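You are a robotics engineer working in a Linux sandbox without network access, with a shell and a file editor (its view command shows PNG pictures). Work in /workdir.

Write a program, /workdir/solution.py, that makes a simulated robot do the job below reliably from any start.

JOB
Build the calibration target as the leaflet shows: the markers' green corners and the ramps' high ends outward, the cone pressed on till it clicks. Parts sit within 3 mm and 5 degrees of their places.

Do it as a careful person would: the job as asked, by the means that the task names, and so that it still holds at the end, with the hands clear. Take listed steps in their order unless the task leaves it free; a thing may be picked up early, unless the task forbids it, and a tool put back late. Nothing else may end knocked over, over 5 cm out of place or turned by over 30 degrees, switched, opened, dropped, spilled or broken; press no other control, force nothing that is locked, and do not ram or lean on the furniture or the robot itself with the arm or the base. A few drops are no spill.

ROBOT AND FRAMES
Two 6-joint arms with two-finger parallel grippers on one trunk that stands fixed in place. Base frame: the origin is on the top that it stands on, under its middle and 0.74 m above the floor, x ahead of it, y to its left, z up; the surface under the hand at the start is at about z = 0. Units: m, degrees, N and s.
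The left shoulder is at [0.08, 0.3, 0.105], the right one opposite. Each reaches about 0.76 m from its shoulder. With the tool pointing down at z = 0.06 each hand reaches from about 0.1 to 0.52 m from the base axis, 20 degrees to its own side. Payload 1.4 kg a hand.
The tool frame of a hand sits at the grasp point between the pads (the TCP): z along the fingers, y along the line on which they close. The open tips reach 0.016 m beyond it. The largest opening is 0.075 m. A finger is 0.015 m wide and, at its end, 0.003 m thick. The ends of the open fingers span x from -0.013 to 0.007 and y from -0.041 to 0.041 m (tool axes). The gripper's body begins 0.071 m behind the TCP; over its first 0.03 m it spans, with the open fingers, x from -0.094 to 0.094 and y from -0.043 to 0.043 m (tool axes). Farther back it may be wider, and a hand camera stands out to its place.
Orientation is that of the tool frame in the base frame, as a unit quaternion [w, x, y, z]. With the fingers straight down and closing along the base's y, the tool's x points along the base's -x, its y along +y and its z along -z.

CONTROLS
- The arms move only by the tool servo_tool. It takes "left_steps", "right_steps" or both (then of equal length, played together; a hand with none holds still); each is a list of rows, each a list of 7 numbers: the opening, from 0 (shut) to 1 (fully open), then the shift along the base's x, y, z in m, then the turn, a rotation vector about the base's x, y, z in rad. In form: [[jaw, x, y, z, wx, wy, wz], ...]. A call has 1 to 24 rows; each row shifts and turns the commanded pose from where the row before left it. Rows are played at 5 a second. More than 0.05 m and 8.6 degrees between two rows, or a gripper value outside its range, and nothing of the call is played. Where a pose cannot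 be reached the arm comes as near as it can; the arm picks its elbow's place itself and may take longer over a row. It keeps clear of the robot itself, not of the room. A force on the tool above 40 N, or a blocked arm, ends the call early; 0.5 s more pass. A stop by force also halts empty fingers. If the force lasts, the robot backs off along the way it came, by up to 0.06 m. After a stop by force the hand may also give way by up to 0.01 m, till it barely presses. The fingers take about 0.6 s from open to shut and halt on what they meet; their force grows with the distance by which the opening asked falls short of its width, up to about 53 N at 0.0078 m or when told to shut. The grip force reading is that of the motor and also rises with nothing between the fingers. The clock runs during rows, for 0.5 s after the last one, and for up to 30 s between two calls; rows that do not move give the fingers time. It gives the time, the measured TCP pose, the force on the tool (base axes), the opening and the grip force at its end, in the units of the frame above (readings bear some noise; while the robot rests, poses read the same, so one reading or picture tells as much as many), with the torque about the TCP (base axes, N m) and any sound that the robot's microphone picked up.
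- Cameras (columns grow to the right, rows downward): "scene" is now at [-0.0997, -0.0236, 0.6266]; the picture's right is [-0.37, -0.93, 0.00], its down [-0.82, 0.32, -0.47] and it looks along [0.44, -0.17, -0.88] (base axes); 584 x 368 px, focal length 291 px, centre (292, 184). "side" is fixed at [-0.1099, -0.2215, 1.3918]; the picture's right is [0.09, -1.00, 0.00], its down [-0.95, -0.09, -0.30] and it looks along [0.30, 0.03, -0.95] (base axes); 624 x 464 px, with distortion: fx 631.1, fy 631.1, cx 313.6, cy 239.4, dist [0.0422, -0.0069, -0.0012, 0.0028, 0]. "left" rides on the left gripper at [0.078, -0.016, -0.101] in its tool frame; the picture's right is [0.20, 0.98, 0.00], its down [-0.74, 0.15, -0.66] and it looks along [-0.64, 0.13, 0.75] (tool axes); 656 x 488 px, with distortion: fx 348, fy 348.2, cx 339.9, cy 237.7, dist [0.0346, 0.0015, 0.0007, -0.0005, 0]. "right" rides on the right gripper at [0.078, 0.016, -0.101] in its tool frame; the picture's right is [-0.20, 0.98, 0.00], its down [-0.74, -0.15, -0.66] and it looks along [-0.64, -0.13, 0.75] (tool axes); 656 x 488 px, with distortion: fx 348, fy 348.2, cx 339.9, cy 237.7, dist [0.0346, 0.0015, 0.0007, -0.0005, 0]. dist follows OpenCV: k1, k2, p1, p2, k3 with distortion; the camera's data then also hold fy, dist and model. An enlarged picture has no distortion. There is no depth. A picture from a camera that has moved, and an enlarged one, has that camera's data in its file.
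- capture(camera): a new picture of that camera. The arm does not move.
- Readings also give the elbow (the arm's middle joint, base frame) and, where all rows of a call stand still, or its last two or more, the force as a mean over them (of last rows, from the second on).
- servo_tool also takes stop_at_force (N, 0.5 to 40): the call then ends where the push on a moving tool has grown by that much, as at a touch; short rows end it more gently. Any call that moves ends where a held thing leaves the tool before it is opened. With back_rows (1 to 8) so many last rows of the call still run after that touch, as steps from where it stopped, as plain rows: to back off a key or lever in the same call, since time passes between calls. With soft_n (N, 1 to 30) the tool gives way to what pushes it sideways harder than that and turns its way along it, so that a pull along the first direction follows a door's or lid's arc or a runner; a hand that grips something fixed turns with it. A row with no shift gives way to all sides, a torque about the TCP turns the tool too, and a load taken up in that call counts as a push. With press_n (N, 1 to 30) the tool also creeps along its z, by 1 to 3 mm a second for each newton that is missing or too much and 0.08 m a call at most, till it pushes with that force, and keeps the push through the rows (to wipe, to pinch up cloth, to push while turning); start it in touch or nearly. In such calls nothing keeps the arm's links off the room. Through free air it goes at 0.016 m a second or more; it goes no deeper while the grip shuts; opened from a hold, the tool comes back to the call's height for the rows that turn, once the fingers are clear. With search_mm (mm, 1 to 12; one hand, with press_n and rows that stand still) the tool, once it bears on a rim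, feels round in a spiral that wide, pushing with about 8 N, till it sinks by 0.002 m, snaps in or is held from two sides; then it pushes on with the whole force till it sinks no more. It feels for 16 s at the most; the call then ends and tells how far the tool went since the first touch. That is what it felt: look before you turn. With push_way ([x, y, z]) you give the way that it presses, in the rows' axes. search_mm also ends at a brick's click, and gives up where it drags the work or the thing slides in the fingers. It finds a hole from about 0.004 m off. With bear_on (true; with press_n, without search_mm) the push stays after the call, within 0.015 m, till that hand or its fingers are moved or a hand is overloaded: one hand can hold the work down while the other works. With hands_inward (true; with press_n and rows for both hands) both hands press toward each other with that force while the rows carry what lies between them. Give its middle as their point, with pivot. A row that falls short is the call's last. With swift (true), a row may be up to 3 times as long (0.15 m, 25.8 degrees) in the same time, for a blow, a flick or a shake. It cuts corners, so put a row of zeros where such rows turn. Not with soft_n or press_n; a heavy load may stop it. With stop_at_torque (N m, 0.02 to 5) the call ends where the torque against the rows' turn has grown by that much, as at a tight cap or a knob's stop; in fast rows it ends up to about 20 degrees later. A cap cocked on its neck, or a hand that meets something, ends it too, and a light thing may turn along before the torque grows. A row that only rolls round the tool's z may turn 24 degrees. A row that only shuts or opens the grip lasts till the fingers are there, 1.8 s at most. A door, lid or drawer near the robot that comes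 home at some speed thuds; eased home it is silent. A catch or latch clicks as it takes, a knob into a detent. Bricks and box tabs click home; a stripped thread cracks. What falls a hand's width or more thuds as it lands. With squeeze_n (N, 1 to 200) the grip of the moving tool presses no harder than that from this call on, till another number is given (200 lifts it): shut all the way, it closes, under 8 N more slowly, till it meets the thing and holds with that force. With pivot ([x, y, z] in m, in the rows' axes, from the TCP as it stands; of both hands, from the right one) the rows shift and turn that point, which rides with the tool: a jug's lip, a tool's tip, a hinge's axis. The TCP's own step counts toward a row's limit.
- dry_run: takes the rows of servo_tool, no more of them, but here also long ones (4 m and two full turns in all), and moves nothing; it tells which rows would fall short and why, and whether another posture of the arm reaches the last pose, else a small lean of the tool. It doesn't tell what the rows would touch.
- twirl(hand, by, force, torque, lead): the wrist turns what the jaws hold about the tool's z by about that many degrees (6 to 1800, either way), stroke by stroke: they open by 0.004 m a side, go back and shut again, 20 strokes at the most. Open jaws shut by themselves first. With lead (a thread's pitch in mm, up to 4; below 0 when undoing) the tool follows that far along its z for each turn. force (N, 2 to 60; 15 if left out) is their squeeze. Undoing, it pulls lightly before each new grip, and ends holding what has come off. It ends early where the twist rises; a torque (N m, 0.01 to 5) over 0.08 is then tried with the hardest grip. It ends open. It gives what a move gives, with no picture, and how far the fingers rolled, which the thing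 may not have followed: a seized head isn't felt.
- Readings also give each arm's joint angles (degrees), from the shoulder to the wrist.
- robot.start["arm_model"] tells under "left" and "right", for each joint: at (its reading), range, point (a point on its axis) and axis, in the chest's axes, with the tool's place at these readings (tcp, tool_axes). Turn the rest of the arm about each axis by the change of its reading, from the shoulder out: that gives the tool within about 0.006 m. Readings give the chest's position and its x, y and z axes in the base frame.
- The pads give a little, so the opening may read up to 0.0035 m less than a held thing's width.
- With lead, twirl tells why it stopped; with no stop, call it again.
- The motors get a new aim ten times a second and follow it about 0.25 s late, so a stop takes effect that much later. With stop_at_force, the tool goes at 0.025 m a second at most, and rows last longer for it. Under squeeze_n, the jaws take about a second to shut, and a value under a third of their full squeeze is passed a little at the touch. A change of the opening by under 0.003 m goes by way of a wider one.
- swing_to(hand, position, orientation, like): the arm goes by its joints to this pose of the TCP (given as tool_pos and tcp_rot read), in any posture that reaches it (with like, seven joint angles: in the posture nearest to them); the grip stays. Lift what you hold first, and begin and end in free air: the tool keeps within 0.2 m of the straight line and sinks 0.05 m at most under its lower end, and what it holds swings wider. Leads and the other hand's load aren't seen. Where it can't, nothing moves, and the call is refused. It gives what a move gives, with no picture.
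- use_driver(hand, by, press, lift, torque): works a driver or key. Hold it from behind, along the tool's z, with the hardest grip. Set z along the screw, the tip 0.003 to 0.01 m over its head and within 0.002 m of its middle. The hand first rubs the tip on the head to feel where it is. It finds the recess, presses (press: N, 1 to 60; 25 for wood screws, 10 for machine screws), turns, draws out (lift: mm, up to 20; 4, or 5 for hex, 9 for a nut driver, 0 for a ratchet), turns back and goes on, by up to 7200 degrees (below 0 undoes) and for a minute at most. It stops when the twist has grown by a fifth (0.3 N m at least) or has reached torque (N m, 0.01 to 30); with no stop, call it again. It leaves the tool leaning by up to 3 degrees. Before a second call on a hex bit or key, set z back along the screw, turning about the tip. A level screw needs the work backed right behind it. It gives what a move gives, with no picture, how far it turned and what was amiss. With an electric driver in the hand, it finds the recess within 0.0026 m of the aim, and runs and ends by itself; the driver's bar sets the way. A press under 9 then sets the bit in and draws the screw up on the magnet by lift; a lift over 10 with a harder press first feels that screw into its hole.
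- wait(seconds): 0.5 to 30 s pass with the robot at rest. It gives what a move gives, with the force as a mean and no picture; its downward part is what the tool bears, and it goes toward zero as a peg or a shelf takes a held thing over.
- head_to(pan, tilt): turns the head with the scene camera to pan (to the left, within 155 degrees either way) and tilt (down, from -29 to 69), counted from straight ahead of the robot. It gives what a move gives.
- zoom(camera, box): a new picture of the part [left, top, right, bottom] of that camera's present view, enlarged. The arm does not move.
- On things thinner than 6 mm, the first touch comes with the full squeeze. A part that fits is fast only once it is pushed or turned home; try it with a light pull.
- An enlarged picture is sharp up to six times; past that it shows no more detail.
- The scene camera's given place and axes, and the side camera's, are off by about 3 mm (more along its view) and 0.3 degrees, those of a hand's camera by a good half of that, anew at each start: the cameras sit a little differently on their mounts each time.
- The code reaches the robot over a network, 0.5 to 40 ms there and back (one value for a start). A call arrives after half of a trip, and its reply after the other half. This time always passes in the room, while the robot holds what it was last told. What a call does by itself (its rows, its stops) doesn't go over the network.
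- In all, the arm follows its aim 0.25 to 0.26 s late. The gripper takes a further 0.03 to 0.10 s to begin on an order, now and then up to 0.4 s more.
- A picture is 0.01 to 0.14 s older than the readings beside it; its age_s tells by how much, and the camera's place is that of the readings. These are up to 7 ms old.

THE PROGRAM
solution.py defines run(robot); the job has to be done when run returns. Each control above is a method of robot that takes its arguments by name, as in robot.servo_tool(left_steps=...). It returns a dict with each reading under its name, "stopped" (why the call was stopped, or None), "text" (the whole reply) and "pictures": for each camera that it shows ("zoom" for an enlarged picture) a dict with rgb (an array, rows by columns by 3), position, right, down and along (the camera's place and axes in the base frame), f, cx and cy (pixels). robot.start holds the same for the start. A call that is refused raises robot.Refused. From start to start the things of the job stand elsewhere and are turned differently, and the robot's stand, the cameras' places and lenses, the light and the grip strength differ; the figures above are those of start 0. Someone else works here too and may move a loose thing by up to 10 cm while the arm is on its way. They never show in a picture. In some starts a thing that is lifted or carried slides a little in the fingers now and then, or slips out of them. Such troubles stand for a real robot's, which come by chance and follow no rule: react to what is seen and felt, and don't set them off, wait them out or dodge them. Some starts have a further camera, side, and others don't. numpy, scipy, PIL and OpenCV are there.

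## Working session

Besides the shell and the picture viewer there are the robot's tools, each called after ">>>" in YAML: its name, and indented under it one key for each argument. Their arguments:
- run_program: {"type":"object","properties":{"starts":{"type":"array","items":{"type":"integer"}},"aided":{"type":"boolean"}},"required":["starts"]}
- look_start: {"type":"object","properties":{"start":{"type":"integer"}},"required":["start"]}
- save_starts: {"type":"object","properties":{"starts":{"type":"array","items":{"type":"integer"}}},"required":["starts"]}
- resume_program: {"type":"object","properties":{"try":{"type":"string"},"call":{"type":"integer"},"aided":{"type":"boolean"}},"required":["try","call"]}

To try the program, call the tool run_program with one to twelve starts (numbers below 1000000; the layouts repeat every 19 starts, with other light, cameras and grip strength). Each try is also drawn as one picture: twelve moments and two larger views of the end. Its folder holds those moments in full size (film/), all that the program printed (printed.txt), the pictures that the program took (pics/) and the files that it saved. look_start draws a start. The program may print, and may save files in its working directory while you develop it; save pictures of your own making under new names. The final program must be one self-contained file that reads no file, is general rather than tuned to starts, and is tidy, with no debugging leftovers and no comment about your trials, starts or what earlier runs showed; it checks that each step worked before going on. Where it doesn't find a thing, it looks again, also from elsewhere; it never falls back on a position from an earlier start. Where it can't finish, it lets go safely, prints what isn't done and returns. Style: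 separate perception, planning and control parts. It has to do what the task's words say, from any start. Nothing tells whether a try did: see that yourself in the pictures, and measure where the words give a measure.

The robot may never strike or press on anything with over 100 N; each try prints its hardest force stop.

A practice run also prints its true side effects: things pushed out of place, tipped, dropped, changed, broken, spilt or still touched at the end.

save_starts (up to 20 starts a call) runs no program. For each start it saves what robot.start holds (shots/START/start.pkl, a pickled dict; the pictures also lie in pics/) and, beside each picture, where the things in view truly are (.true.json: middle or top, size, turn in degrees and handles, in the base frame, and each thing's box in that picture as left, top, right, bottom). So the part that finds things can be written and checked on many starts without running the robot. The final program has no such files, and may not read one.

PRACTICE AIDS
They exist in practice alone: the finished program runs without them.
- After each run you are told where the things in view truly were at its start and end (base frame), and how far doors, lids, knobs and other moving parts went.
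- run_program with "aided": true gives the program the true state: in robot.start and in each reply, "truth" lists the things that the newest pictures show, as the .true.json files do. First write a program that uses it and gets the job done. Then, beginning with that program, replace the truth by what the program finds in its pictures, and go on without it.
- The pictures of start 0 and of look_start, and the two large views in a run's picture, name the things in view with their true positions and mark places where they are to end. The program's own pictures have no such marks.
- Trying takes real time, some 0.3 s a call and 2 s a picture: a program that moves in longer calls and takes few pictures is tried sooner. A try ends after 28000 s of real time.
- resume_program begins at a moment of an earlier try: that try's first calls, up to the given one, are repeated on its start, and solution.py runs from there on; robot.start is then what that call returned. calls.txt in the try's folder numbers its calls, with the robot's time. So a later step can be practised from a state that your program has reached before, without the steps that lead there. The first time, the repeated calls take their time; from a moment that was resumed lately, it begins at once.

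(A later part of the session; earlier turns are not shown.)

>>> run_program:
  starts: [38,39,40,41,42,43,44,45,46,47]

```text
start 38: the program ran to its end; ended at 632 s after 522 calls; force stops 0; side effects: none; picture: runs/013_start38/film.png
truly, at the start (base frame, m): medium ball post middle [0.282, 0.143, 0.044], turned -90.0 degrees; short ball post middle [0.222, 0.027, 0.034], turned -90.0 degrees; short ball post middle [0.222, 0.143, 0.034], turned -90.0 degrees; tall ball post middle [0.282, 0.027, 0.054], turned -90.0 degrees; medium ball post middle [0.222, 0.085, 0.044], turned -90.0 degrees; tall ball post middle [0.282, 0.085, 0.054], turned -90.0 degrees; corner marker middle [0.226, -0.425, 0.02], turned -90.0 degrees; corner marker middle [0.226, -0.495, 0.02], turned 0.0 degrees; corner marker middle [0.298, -0.425, 0.02], turned 0.0 degrees; corner marker middle [0.298, -0.565, 0.02], turned 180.0 degrees; ramp block middle [0.226, -0.565, 0.029], turned -90.0 degrees; ramp block middle [0.298, -0.495, 0.029], turned 0.0 degrees; steel spindle middle [0.365, 0.015, 0.038], turned -90.0 degrees; large step disc middle [0.475, -0.472, 0.006], turned -115.0 degrees; medium step disc middle [0.396, 0.099, 0.006], turned -107.0 degrees; small step disc middle [0.398, -0.431, 0.006], turned -107.0 degrees
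truly, at the end (base frame, m): medium ball post middle [0.227, -0.142, 0.052], turned -120.0 degrees; short ball post middle [0.227, -0.2, 0.042], turned -151.0 degrees; short ball post middle [0.227, -0.258, 0.042], turned -164.0 degrees; tall ball post middle [0.343, -0.142, 0.062], turned -121.0 degrees; medium ball post middle [0.343, -0.2, 0.052], turned -90.0 degrees; tall ball post middle [0.343, -0.258, 0.062], turned -151.0 degrees; corner marker middle [0.227, -0.084, 0.028], turned -90.0 degrees; corner marker middle [0.343, -0.316, 0.028], turned 90.0 degrees; corner marker middle [0.343, -0.084, 0.028], turned -180.0 degrees; corner marker middle [0.227, -0.316, 0.028], turned 0.0 degrees; ramp block middle [0.285, -0.084, 0.037], turned -91.0 degrees; ramp block middle [0.285, -0.316, 0.037], turned 90.0 degrees; steel spindle middle [0.285, -0.2, 0.046], turned -121.0 degrees; large step disc middle [0.285, -0.2, 0.036], turned -69.0 degrees; medium step disc middle [0.285, -0.2, 0.048], turned -168.0 degrees; small step disc middle [0.285, -0.201, 0.06], turned -33.0 degrees
The target is built.

start 39: the program ran to its end; ended at 695 s after 561 calls; force stops 0; side effects: none; picture: runs/013_start39/film.png
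truly, at the start (base frame, m): medium ball post middle [0.282, 0.143, 0.044], turned -90.0 degrees; short ball post middle [0.222, 0.027, 0.034], turned -90.0 degrees; short ball post middle [0.222, 0.143, 0.034], turned -90.0 degrees; tall ball post middle [0.282, 0.027, 0.054], turned -90.0 degrees; medium ball post middle [0.222, 0.085, 0.044], turned -90.0 degrees; tall ball post middle [0.282, 0.085, 0.054], turned -90.0 degrees; corner marker middle [0.226, -0.425, 0.02], turned -90.0 degrees; corner marker middle [0.226, -0.495, 0.02], turned 0.0 degrees; corner marker middle [0.298, -0.425, 0.02], turned 0.0 degrees; corner marker middle [0.298, -0.565, 0.02], turned 180.0 degrees; ramp block middle [0.226, -0.565, 0.029], turned -90.0 degrees; ramp block middle [0.298, -0.495, 0.029], turned 0.0 degrees; steel spindle middle [0.365, 0.015, 0.038], turned -90.0 degrees; large step disc middle [0.402, -0.494, 0.006], turned -90.0 degrees; medium step disc middle [0.425, 0.109, 0.006], turned -115.0 degrees; small step disc middle [0.389, -0.338, 0.006], turned -53.0 degrees
truly, at the end (base frame, m): medium ball post middle [0.227, -0.142, 0.052], turned -120.0 degrees; short ball post middle [0.227, -0.2, 0.042], turned -150.0 degrees; short ball post middle [0.227, -0.258, 0.042], turned 44.0 degrees; tall ball post middle [0.343, -0.258, 0.062], turned -150.0 degrees; medium ball post middle [0.343, -0.2, 0.052], turned 179.0 degrees; tall ball post middle [0.343, -0.142, 0.062], turned -120.0 degrees; corner marker middle [0.227, -0.084, 0.028], turned -90.0 degrees; corner marker middle [0.343, -0.084, 0.028], turned 180.0 degrees; corner marker middle [0.343, -0.316, 0.028], turned 90.0 degrees; corner marker middle [0.227, -0.316, 0.028], turned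 0.0 degrees; ramp block middle [0.285, -0.084, 0.037], turned -90.0 degrees; ramp block middle [0.285, -0.316, 0.037], turned 91.0 degrees; steel spindle middle [0.285, -0.2, 0.046], turned -105.0 degrees; large step disc middle [0.285, -0.2, 0.036], turned -29.0 degrees; medium step disc middle [0.285, -0.2, 0.048], turned -144.0 degrees; small step disc middle [0.285, -0.2, 0.06], turned 9.0 degrees
Setback: the large step disc is not where it was
The target is built.

start 40: the program ran to its end; ended at 641 s after 535 calls; force stops 0; side effects: none; picture: runs/013_start40/film.png
truly, at the start (base frame, m): medium ball post middle [0.282, 0.143, 0.044], turned -90.0 degrees; short ball post middle [0.222, 0.027, 0.034], turned -90.0 degrees; short ball post middle [0.222, 0.143, 0.034], turned -90.0 degrees; tall ball post middle [0.282, 0.027, 0.054], turned -90.0 degrees; medium ball post middle [0.222, 0.085, 0.044], turned -90.0 degrees; tall ball post middle [0.282, 0.085, 0.054], turned -90.0 degrees; corner marker middle [0.226, -0.425, 0.02], turned -90.0 degrees; corner marker middle [0.226, -0.495, 0.02], turned 0.0 degrees; corner marker middle [0.298, -0.425, 0.02], turned 0.0 degrees; corner marker middle [0.298, -0.565, 0.02], turned 180.0 degrees; ramp block middle [0.226, -0.565, 0.029], turned -90.0 degrees; ramp block middle [0.298, -0.495, 0.029], turned 0.0 degrees; steel spindle middle [0.365, 0.015, 0.038], turned -90.0 degrees; large step disc middle [0.406, -0.539, 0.006], turned -76.0 degrees; medium step disc middle [0.476, 0.06, 0.006], turned -73.0 degrees; small step disc middle [0.395, -0.381, 0.006], turned -124.0 degrees
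truly, at the end (base frame, m): medium ball post middle [0.227, -0.142, 0.052], turned -136.0 degrees; short ball post middle [0.227, -0.2, 0.042], turned 135.0 degrees; short ball post middle [0.227, -0.258, 0.042], turned 165.0 degrees; tall ball post middle [0.343, -0.142, 0.062], turned -121.0 degrees; medium ball post middle [0.343, -0.2, 0.052], turned -90.0 degrees; tall ball post middle [0.343, -0.258, 0.062], turned -150.0 degrees; corner marker middle [0.227, -0.084, 0.028], turned -90.0 degrees; corner marker middle [0.343, -0.084, 0.028], turned -180.0 degrees; corner marker middle [0.343, -0.316, 0.028], turned 90.0 degrees; corner marker middle [0.227, -0.316, 0.028], turned 0.0 degrees; ramp block middle [0.285, -0.084, 0.037], turned -91.0 degrees; ramp block middle [0.285, -0.316, 0.037], turned 90.0 degrees; steel spindle middle [0.285, -0.2, 0.046], turned -105.0 degrees; large step disc middle [0.285, -0.2, 0.036], turned -31.0 degrees; medium step disc middle [0.285, -0.2, 0.048], turned -103.0 degrees; small step disc middle [0.285, -0.2, 0.06], turned -64.0 degrees
The target is built.

start 41: the program ran to its end; ended at 644 s after 543 calls; force stops 0; side effects: none; picture: runs/013_start41/film.png
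truly, at the start (base frame, m): medium ball post middle [0.282, 0.143, 0.044], turned -90.0 degrees; short ball post middle [0.222, 0.027, 0.034], turned -90.0 degrees; short ball post middle [0.222, 0.143, 0.034], turned -90.0 degrees; tall ball post middle [0.282, 0.027, 0.054], turned -90.0 degrees; medium ball post middle [0.222, 0.085, 0.044], turned -90.0 degrees; tall ball post middle [0.282, 0.085, 0.054], turned -90.0 degrees; corner marker middle [0.226, -0.425, 0.02], turned -90.0 degrees; corner marker middle [0.226, -0.495, 0.02], turned 0.0 degrees; corner marker middle [0.298, -0.425, 0.02], turned 0.0 degrees; corner marker middle [0.298, -0.565, 0.02], turned 180.0 degrees; ramp block middle [0.226, -0.565, 0.029], turned -90.0 degrees; ramp block middle [0.298, -0.495, 0.029], turned 0.0 degrees; steel spindle middle [0.365, 0.015, 0.038], turned -90.0 degrees; large step disc middle [0.419, -0.531, 0.006], turned -81.0 degrees; medium step disc middle [0.425, 0.115, 0.006], turned -101.0 degrees; small step disc middle [0.445, -0.436, 0.006], turned -103.0 degrees
truly, at the end (base frame, m): medium ball post middle [0.227, -0.142, 0.052], turned -135.0 degrees; short ball post middle [0.227, -0.258, 0.042], turned -90.0 degrees; short ball post middle [0.227, -0.2, 0.042], turned -166.0 degrees; tall ball post middle [0.343, -0.258, 0.062], turned -149.0 degrees; medium ball post middle [0.343, -0.2, 0.052], turned 179.0 degrees; tall ball post middle [0.343, -0.142, 0.062], turned -120.0 degrees; corner marker middle [0.227, -0.084, 0.028], turned -90.0 degrees; corner marker middle [0.343, -0.084, 0.028], turned -180.0 degrees; corner marker middle [0.343, -0.316, 0.028], turned 90.0 degrees; corner marker middle [0.227, -0.316, 0.028], turned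 0.0 degrees; ramp block middle [0.285, -0.084, 0.037], turned -91.0 degrees; ramp block middle [0.285, -0.316, 0.037], turned 90.0 degrees; steel spindle middle [0.285, -0.2, 0.046], turned -105.0 degrees; large step disc middle [0.285, -0.2, 0.036], turned -21.0 degrees; medium step disc middle [0.285, -0.2, 0.048], turned -131.0 degrees; small step disc middle [0.285, -0.2, 0.06], turned -43.0 degrees
The target is built.

start 42: the program ran to its end; ended at 809 s after 635 calls; force stops 0; side effects: none; picture: runs/013_start42/film.png
truly, at the start (base frame, m): medium ball post middle [0.282, 0.143, 0.044], turned -90.0 degrees; short ball post middle [0.222, 0.027, 0.034], turned -90.0 degrees; short ball post middle [0.222, 0.143, 0.034], turned -90.0 degrees; tall ball post middle [0.282, 0.027, 0.054], turned -90.0 degrees; medium ball post middle [0.222, 0.085, 0.044], turned -90.0 degrees; tall ball post middle [0.282, 0.085, 0.054], turned -90.0 degrees; corner marker middle [0.226, -0.425, 0.02], turned -90.0 degrees; corner marker middle [0.226, -0.495, 0.02], turned 0.0 degrees; corner marker middle [0.298, -0.425, 0.02], turned 0.0 degrees; corner marker middle [0.298, -0.565, 0.02], turned 180.0 degrees; ramp block middle [0.226, -0.565, 0.029], turned -90.0 degrees; ramp block middle [0.298, -0.495, 0.029], turned 0.0 degrees; steel spindle middle [0.365, 0.015, 0.038], turned -90.0 degrees; large step disc middle [0.446, -0.512, 0.006], turned -104.0 degrees; medium step disc middle [0.382, 0.077, 0.006], turned -106.0 degrees; small step disc middle [0.383, -0.375, 0.006], turned -124.0 degrees
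truly, at the end (base frame, m): medium ball post middle [0.227, -0.142, 0.052], turned -120.0 degrees; short ball post middle [0.227, -0.258, 0.042], turned 165.0 degrees; short ball post middle [0.227, -0.2, 0.042], turned -166.0 degrees; tall ball post middle [0.343, -0.258, 0.062], turned -150.0 degrees; medium ball post middle [0.343, -0.2, 0.052], turned -105.0 degrees; tall ball post middle [0.343, -0.142, 0.062], turned -119.0 degrees; corner marker middle [0.227, -0.084, 0.028], turned -90.0 degrees; corner marker middle [0.343, -0.084, 0.028], turned 180.0 degrees; corner marker middle [0.343, -0.316, 0.028], turned 90.0 degrees; corner marker middle [0.227, -0.316, 0.028], turned 0.0 degrees; ramp block middle [0.285, -0.084, 0.037], turned -91.0 degrees; ramp block middle [0.285, -0.316, 0.037], turned 90.0 degrees; steel spindle middle [0.285, -0.2, 0.046], turned -93.0 degrees; large step disc middle [0.285, -0.2, 0.036], turned -44.0 degrees; medium step disc middle [0.285, -0.2, 0.048], turned -86.0 degrees; small step disc middle [0.285, -0.2, 0.06], turned 56.0 degrees
Setback: the spindle is not seen in the fingers
Setback: the medium step disc is not where it was
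Setback: the corner marker has slipped out of the fingers
Setback: the right arm stopped short: stopped in row 2 (right hand): the held thing left the tool; the commanded pose is now the measured one
The target is built.

start 43: the program ran to its end; ended at 626 s after 518 calls; force stops 0; side effects: none; picture: runs/013_start43/film.png
truly, at the start (base frame, m): medium ball post middle [0.282, 0.143, 0.044], turned -90.0 degrees; short ball post middle [0.222, 0.027, 0.034], turned -90.0 degrees; short ball post middle [0.222, 0.143, 0.034], turned -90.0 degrees; tall ball post middle [0.282, 0.027, 0.054], turned -90.0 degrees; medium ball post middle [0.222, 0.085, 0.044], turned -90.0 degrees; tall ball post middle [0.282, 0.085, 0.054], turned -90.0 degrees; corner marker middle [0.226, -0.425, 0.02], turned -90.0 degrees; corner marker middle [0.226, -0.495, 0.02], turned 0.0 degrees; corner marker middle [0.298, -0.425, 0.02], turned 0.0 degrees; corner marker middle [0.298, -0.565, 0.02], turned 180.0 degrees; ramp block middle [0.226, -0.565, 0.029], turned -90.0 degrees; ramp block middle [0.298, -0.495, 0.029], turned 0.0 degrees; steel spindle middle [0.365, 0.015, 0.038], turned -90.0 degrees; large step disc middle [0.458, -0.506, 0.006], turned -94.0 degrees; medium step disc middle [0.435, -0.031, 0.006], turned -80.0 degrees; small step disc middle [0.397, -0.338, 0.006], turned -70.0 degrees
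truly, at the end (base frame, m): medium ball post middle [0.227, -0.142, 0.052], turned -135.0 degrees; short ball post middle [0.227, -0.2, 0.042], turned -15.0 degrees; short ball post middle [0.227, -0.258, 0.042], turned 45.0 degrees; tall ball post middle [0.343, -0.258, 0.062], turned -151.0 degrees; medium ball post middle [0.343, -0.2, 0.052], turned 165.0 degrees; tall ball post middle [0.343, -0.142, 0.062], turned -120.0 degrees; corner marker middle [0.227, -0.316, 0.028], turned 0.0 degrees; corner marker middle [0.343, -0.084, 0.028], turned -180.0 degrees; corner marker middle [0.343, -0.316, 0.028], turned 90.0 degrees; corner marker middle [0.227, -0.084, 0.028], turned -90.0 degrees; ramp block middle [0.285, -0.084, 0.037], turned -91.0 degrees; ramp block middle [0.285, -0.316, 0.037], turned 90.0 degrees; steel spindle middle [0.285, -0.2, 0.046], turned -105.0 degrees; large step disc middle [0.285, -0.2, 0.036], turned -34.0 degrees; medium step disc middle [0.285, -0.2, 0.048], turned -79.0 degrees; small step disc middle [0.285, -0.2, 0.06], turned -11.0 degrees
The target is built.

start 44: the program ran to its end; ended at 713 s after 575 calls; force stops 0; side effects: none; picture: runs/013_start44/film.png
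truly, at the start (base frame, m): medium ball post middle [0.282, 0.143, 0.044], turned -90.0 degrees; short ball post middle [0.222, 0.027, 0.034], turned -90.0 degrees; short ball post middle [0.222, 0.143, 0.034], turned -90.0 degrees; tall ball post middle [0.282, 0.027, 0.054], turned -90.0 degrees; medium ball post middle [0.222, 0.085, 0.044], turned -90.0 degrees; tall ball post middle [0.282, 0.085, 0.054], turned -90.0 degrees; corner marker middle [0.226, -0.425, 0.02], turned -90.0 degrees; corner marker middle [0.226, -0.495, 0.02], turned 0.0 degrees; corner marker middle [0.298, -0.425, 0.02], turned 0.0 degrees; corner marker middle [0.298, -0.565, 0.02], turned 180.0 degrees; ramp block middle [0.226, -0.565, 0.029], turned -90.0 degrees; ramp block middle [0.298, -0.495, 0.029], turned 0.0 degrees; steel spindle middle [0.365, 0.015, 0.038], turned -90.0 degrees; large step disc middle [0.497, -0.423, 0.006], turned -113.0 degrees; medium step disc middle [0.374, 0.098, 0.006], turned -63.0 degrees; small step disc middle [0.437, -0.343, 0.006], turned -111.0 degrees
truly, at the end (base frame, m): medium ball post middle [0.227, -0.142, 0.052], turned -120.0 degrees; short ball post middle [0.227, -0.2, 0.042], turned -150.0 degrees; short ball post middle [0.227, -0.258, 0.042], turned 44.0 degrees; tall ball post middle [0.343, -0.258, 0.062], turned -165.0 degrees; medium ball post middle [0.343, -0.2, 0.052], turned -105.0 degrees; tall ball post middle [0.343, -0.142, 0.062], turned -120.0 degrees; corner marker middle [0.343, -0.316, 0.028], turned 90.0 degrees; corner marker middle [0.343, -0.084, 0.028], turned 180.0 degrees; corner marker middle [0.227, -0.316, 0.028], turned 0.0 degrees; corner marker middle [0.227, -0.084, 0.028], turned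 -90.0 degrees; ramp block middle [0.285, -0.084, 0.037], turned -91.0 degrees; ramp block middle [0.285, -0.316, 0.037], turned 90.0 degrees; steel spindle middle [0.285, -0.2, 0.046], turned -121.0 degrees; large step disc middle [0.286, -0.2, 0.036], turned -83.0 degrees; medium step disc middle [0.285, -0.2, 0.048], turned -110.0 degrees; small step disc middle [0.285, -0.2, 0.06], turned 32.0 degrees
Setback: the right arm stopped short: stopped in row 11 (right hand): the held thing left the tool; the commanded pose is now the measured one
The target is built.

start 45: the program ran to its end; ended at 639 s after 541 calls; force stops 0; side effects: none; picture: runs/013_start45/film.png
truly, at the start (base frame, m): medium ball post middle [0.282, 0.143, 0.044], turned -90.0 degrees; short ball post middle [0.222, 0.027, 0.034], turned -90.0 degrees; short ball post middle [0.222, 0.143, 0.034], turned -90.0 degrees; tall ball post middle [0.282, 0.027, 0.054], turned -90.0 degrees; medium ball post middle [0.222, 0.085, 0.044], turned -90.0 degrees; tall ball post middle [0.282, 0.085, 0.054], turned -90.0 degrees; corner marker middle [0.226, -0.425, 0.02], turned -90.0 degrees; corner marker middle [0.226, -0.495, 0.02], turned 0.0 degrees; corner marker middle [0.298, -0.425, 0.02], turned 0.0 degrees; corner marker middle [0.298, -0.565, 0.02], turned 180.0 degrees; ramp block middle [0.226, -0.565, 0.029], turned -90.0 degrees; ramp block middle [0.298, -0.495, 0.029], turned 0.0 degrees; steel spindle middle [0.365, 0.015, 0.038], turned -90.0 degrees; large step disc middle [0.482, -0.503, 0.006], turned -115.0 degrees; medium step disc middle [0.433, 0.076, 0.006], turned -75.0 degrees; small step disc middle [0.445, -0.333, 0.006], turned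 -64.0 degrees
truly, at the end (base frame, m): medium ball post middle [0.227, -0.142, 0.052], turned -120.0 degrees; short ball post middle [0.227, -0.258, 0.042], turned -90.0 degrees; short ball post middle [0.227, -0.2, 0.042], turned -165.0 degrees; tall ball post middle [0.343, -0.258, 0.062], turned -165.0 degrees; medium ball post middle [0.343, -0.2, 0.052], turned -105.0 degrees; tall ball post middle [0.343, -0.142, 0.062], turned -119.0 degrees; corner marker middle [0.227, -0.316, 0.028], turned 0.0 degrees; corner marker middle [0.343, -0.084, 0.028], turned 180.0 degrees; corner marker middle [0.343, -0.316, 0.028], turned 90.0 degrees; corner marker middle [0.227, -0.084, 0.028], turned -90.0 degrees; ramp block middle [0.285, -0.084, 0.037], turned -91.0 degrees; ramp block middle [0.285, -0.316, 0.037], turned 90.0 degrees; steel spindle middle [0.285, -0.2, 0.046], turned -120.0 degrees; large step disc middle [0.285, -0.2, 0.036], turned -71.0 degrees; medium step disc middle [0.285, -0.2, 0.048], turned -120.0 degrees; small step disc middle [0.285, -0.2, 0.06], turned -4.0 degrees
The target is built.

start 46: the program ran to its end; ended at 775 s after 689 calls; force stops 0; side effects: none; picture: runs/013_start46/film.png
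truly, at the start (base frame, m): medium ball post middle [0.282, 0.143, 0.044], turned -90.0 degrees; short ball post middle [0.222, 0.027, 0.034], turned -90.0 degrees; short ball post middle [0.222, 0.143, 0.034], turned -90.0 degrees; tall ball post middle [0.282, 0.027, 0.054], turned -90.0 degrees; medium ball post middle [0.222, 0.085, 0.044], turned -90.0 degrees; tall ball post middle [0.282, 0.085, 0.054], turned -90.0 degrees; corner marker middle [0.226, -0.425, 0.02], turned -90.0 degrees; corner marker middle [0.226, -0.495, 0.02], turned 0.0 degrees; corner marker middle [0.298, -0.425, 0.02], turned 0.0 degrees; corner marker middle [0.298, -0.565, 0.02], turned 180.0 degrees; ramp block middle [0.226, -0.565, 0.029], turned -90.0 degrees; ramp block middle [0.298, -0.495, 0.029], turned 0.0 degrees; steel spindle middle [0.365, 0.015, 0.038], turned -90.0 degrees; large step disc middle [0.395, -0.498, 0.006], turned -84.0 degrees; medium step disc middle [0.454, 0.025, 0.006], turned -58.0 degrees; small step disc middle [0.409, -0.419, 0.006], turned -84.0 degrees
truly, at the end (base frame, m): medium ball post middle [0.227, -0.142, 0.052], turned -135.0 degrees; short ball post middle [0.227, -0.2, 0.042], turned -150.0 degrees; short ball post middle [0.227, -0.258, 0.042], turned 30.0 degrees; tall ball post middle [0.343, -0.142, 0.062], turned -120.0 degrees; medium ball post middle [0.343, -0.2, 0.052], turned -91.0 degrees; tall ball post middle [0.343, -0.258, 0.062], turned -150.0 degrees; corner marker middle [0.227, -0.084, 0.028], turned -90.0 degrees; corner marker middle [0.343, -0.084, 0.028], turned -180.0 degrees; corner marker middle [0.343, -0.316, 0.028], turned 91.0 degrees; corner marker middle [0.227, -0.316, 0.028], turned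 0.0 degrees; ramp block middle [0.285, -0.084, 0.037], turned -91.0 degrees; ramp block middle [0.285, -0.316, 0.037], turned 90.0 degrees; steel spindle middle [0.285, -0.2, 0.046], turned -120.0 degrees; large step disc middle [0.285, -0.2, 0.036], turned -10.0 degrees; medium step disc middle [0.285, -0.2, 0.048], turned -72.0 degrees; small step disc middle [0.285, -0.2, 0.06], turned -129.0 degrees
Setback: the right arm stopped short: stopped in row 10 (right hand): the held thing left the tool; the commanded pose is now the measured one
Setback: the cone does not go into its place
The target is built.

start 47: the program ran to its end; ended at 679 s after 578 calls; force stops 0; side effects: none; picture: runs/013_start47/film.png
truly, at the start (base frame, m): medium ball post middle [0.282, 0.143, 0.044], turned -90.0 degrees; short ball post middle [0.222, 0.027, 0.034], turned -90.0 degrees; short ball post middle [0.222, 0.143, 0.034], turned -90.0 degrees; tall ball post middle [0.282, 0.027, 0.054], turned -90.0 degrees; medium ball post middle [0.222, 0.085, 0.044], turned -90.0 degrees; tall ball post middle [0.282, 0.085, 0.054], turned -90.0 degrees; corner marker middle [0.226, -0.425, 0.02], turned -90.0 degrees; corner marker middle [0.226, -0.495, 0.02], turned 0.0 degrees; corner marker middle [0.298, -0.425, 0.02], turned 0.0 degrees; corner marker middle [0.298, -0.565, 0.02], turned 180.0 degrees; ramp block middle [0.226, -0.565, 0.029], turned -90.0 degrees; ramp block middle [0.298, -0.495, 0.029], turned 0.0 degrees; steel spindle middle [0.365, 0.015, 0.038], turned -90.0 degrees; large step disc middle [0.387, -0.544, 0.006], turned -70.0 degrees; medium step disc middle [0.469, 0.055, 0.006], turned -126.0 degrees; small step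 disc middle [0.42, -0.334, 0.006], turned -77.0 degrees
truly, at the end (base frame, m): medium ball post middle [0.227, -0.142, 0.052], turned -135.0 degrees; short ball post middle [0.227, -0.258, 0.042], turned -89.0 degrees; short ball post middle [0.227, -0.2, 0.042], turned -165.0 degrees; tall ball post middle [0.343, -0.258, 0.062], turned -165.0 degrees; medium ball post middle [0.343, -0.2, 0.052], turned -119.0 degrees; tall ball post middle [0.343, -0.142, 0.062], turned -119.0 degrees; corner marker middle [0.227, -0.084, 0.028], turned -90.0 degrees; corner marker middle [0.343, -0.084, 0.028], turned -180.0 degrees; corner marker middle [0.343, -0.316, 0.028], turned 90.0 degrees; corner marker middle [0.227, -0.316, 0.028], turned 0.0 degrees; ramp block middle [0.285, -0.084, 0.037], turned -91.0 degrees; ramp block middle [0.285, -0.316, 0.037], turned 90.0 degrees; steel spindle middle [0.285, -0.2, 0.046], turned -120.0 degrees; large step disc middle [0.285, -0.2, 0.036], turned -11.0 degrees; medium step disc middle [0.286, -0.2, 0.048], turned -155.0 degrees; small step disc middle [0.285, -0.2, 0.06], turned 58.0 degrees
The target is built.
```

```bash
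cd /workdir && ls && ls runs | tail -15 && grep REPLY runs/013*/log.txt | head -60
```

```text
dev
pics
runs
shots
solution.py
src
src_010
src_013
start0
view
011_start6
012_start14
012_start16
012_start2
012_start8
013_start38
013_start39
013_start40
013_start41
013_start42
013_start43
013_start44
013_start45
013_start46
013_start47
runs/013_start38/log.txt:174 230s REPLY {'heard': 'snap'}
runs/013_start39/log.txt:194 270s REPLY {'heard': 'snap'}
runs/013_start40/log.txt:167 206s REPLY {'heard': 'snap'}
runs/013_start41/log.txt:176 232s REPLY {'heard': 'snap'}
runs/013_start42/log.txt:254 326s REPLY {'heard': 'snap'}
runs/013_start42/log.txt:475 590s REPLY {'stopped': 'stopped in row 2 (right hand): the held thing left the tool; the commanded pose is now the measured one', 'stopped in row 2 (right hand)': 'the held thing left the tool; the commanded pose is now the measured one'}
runs/013_start43/log.txt:158 205s REPLY {'heard': 'snap'}
runs/013_start44/log.txt:130 176s REPLY {'stopped': 'stopped in row 11 (right hand): the held thing left the tool; the commanded pose is now the measured one', 'heard': 'thud', 'stopped in row 11 (right hand)': 'the held thing left the tool; the commanded pose is now the measured one'}
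runs/013_start44/log.txt:212 290s REPLY {'heard': 'snap'}
runs/013_start45/log.txt:184 234s REPLY {'heard': 'snap'}
runs/013_start46/log.txt:67 105s REPLY {'stopped': 'stopped in row 10 (right hand): the held thing left the tool; the commanded pose is now the measured one', 'heard': 'thud', 'stopped in row 10 (right hand)': 'the held thing left the tool; the commanded pose is now the measured one'}
runs/013_start46/log.txt:331 369s REPLY {'heard': 'snap'}
runs/013_start47/log.txt:196 250s REPLY {'heard': 'snap'}
```

```bash
cd /workdir && python3 dev/drops.py 013; wc -l src/*; cat dev/build.py
```

```text
== 013_start38
  522 631s END real 1498 cpu 157
== 013_start39
  50 (no drop) large step disc at row 0, column 0 | gone@50 Pr1 => OK
  561 694s END real 1677 cpu 175
== 013_start40
  535 640s END real 1581 cpu 172
== 013_start41
  543 643s END real 1545 cpu 155
== 013_start42
  39 (no drop) spindle at row 0, column 0 | inhand?@39 => OK
  103 (no drop) medium step disc at row 0, column 0 | gone@103 Pl4 => OK
  474 (no drop) corner marker at row -1, column 2 | slipped@474 left@475 Pr2 => OK
  635 808s END real 1859 cpu 233
== 013_start43
  518 625s END real 1449 cpu 154
== 013_start44
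  130 (no drop) small step disc at row 0, column 0 | left@130 Pr3 => OK
  575 712s END real 1686 cpu 176
== 013_start45
  541 638s END real 1497 cpu 158
== 013_start46
  67 (no drop) large step disc at row 0, column 0 | left@67 Pr1 => OK
  294 (no drop) cone at row 0, column 0 | nogo@294 => OK
  689 775s END real 1880 cpu 192
== 013_start47
  578 678s END real 1712 cpu 164
   228 src/10_geometry.py
   238 src/20_kit.py
   113 src/25_robot.py
   436 src/30_perception.py
    70 src/35_calibration.py
   146 src/37_bench.py
   228 src/40_planning.py
   211 src/50_control.py
   257 src/55_worker.py
   164 src/60_job.py
  2091 total
import glob,sys
final=len(sys.argv)>1 and sys.argv[1]=='final'
s='\n\n\n'.join(open(f).read().strip('\n') for f in sorted(glob.glob('/workdir/src/*.py')))+'\n'
if final: s=''.join(l for l in s.splitlines(True) if not l.rstrip().endswith('#D'))
else:
    s+='\n\n'+open('/workdir/dev/devwrap.py').read()
    for f in sys.argv[1:]: s+='\n'+open(f).read()
compile(s,'solution.py','exec');open('/workdir/solution.py','w').write(s);print(len(s.splitlines()),'lines')
```

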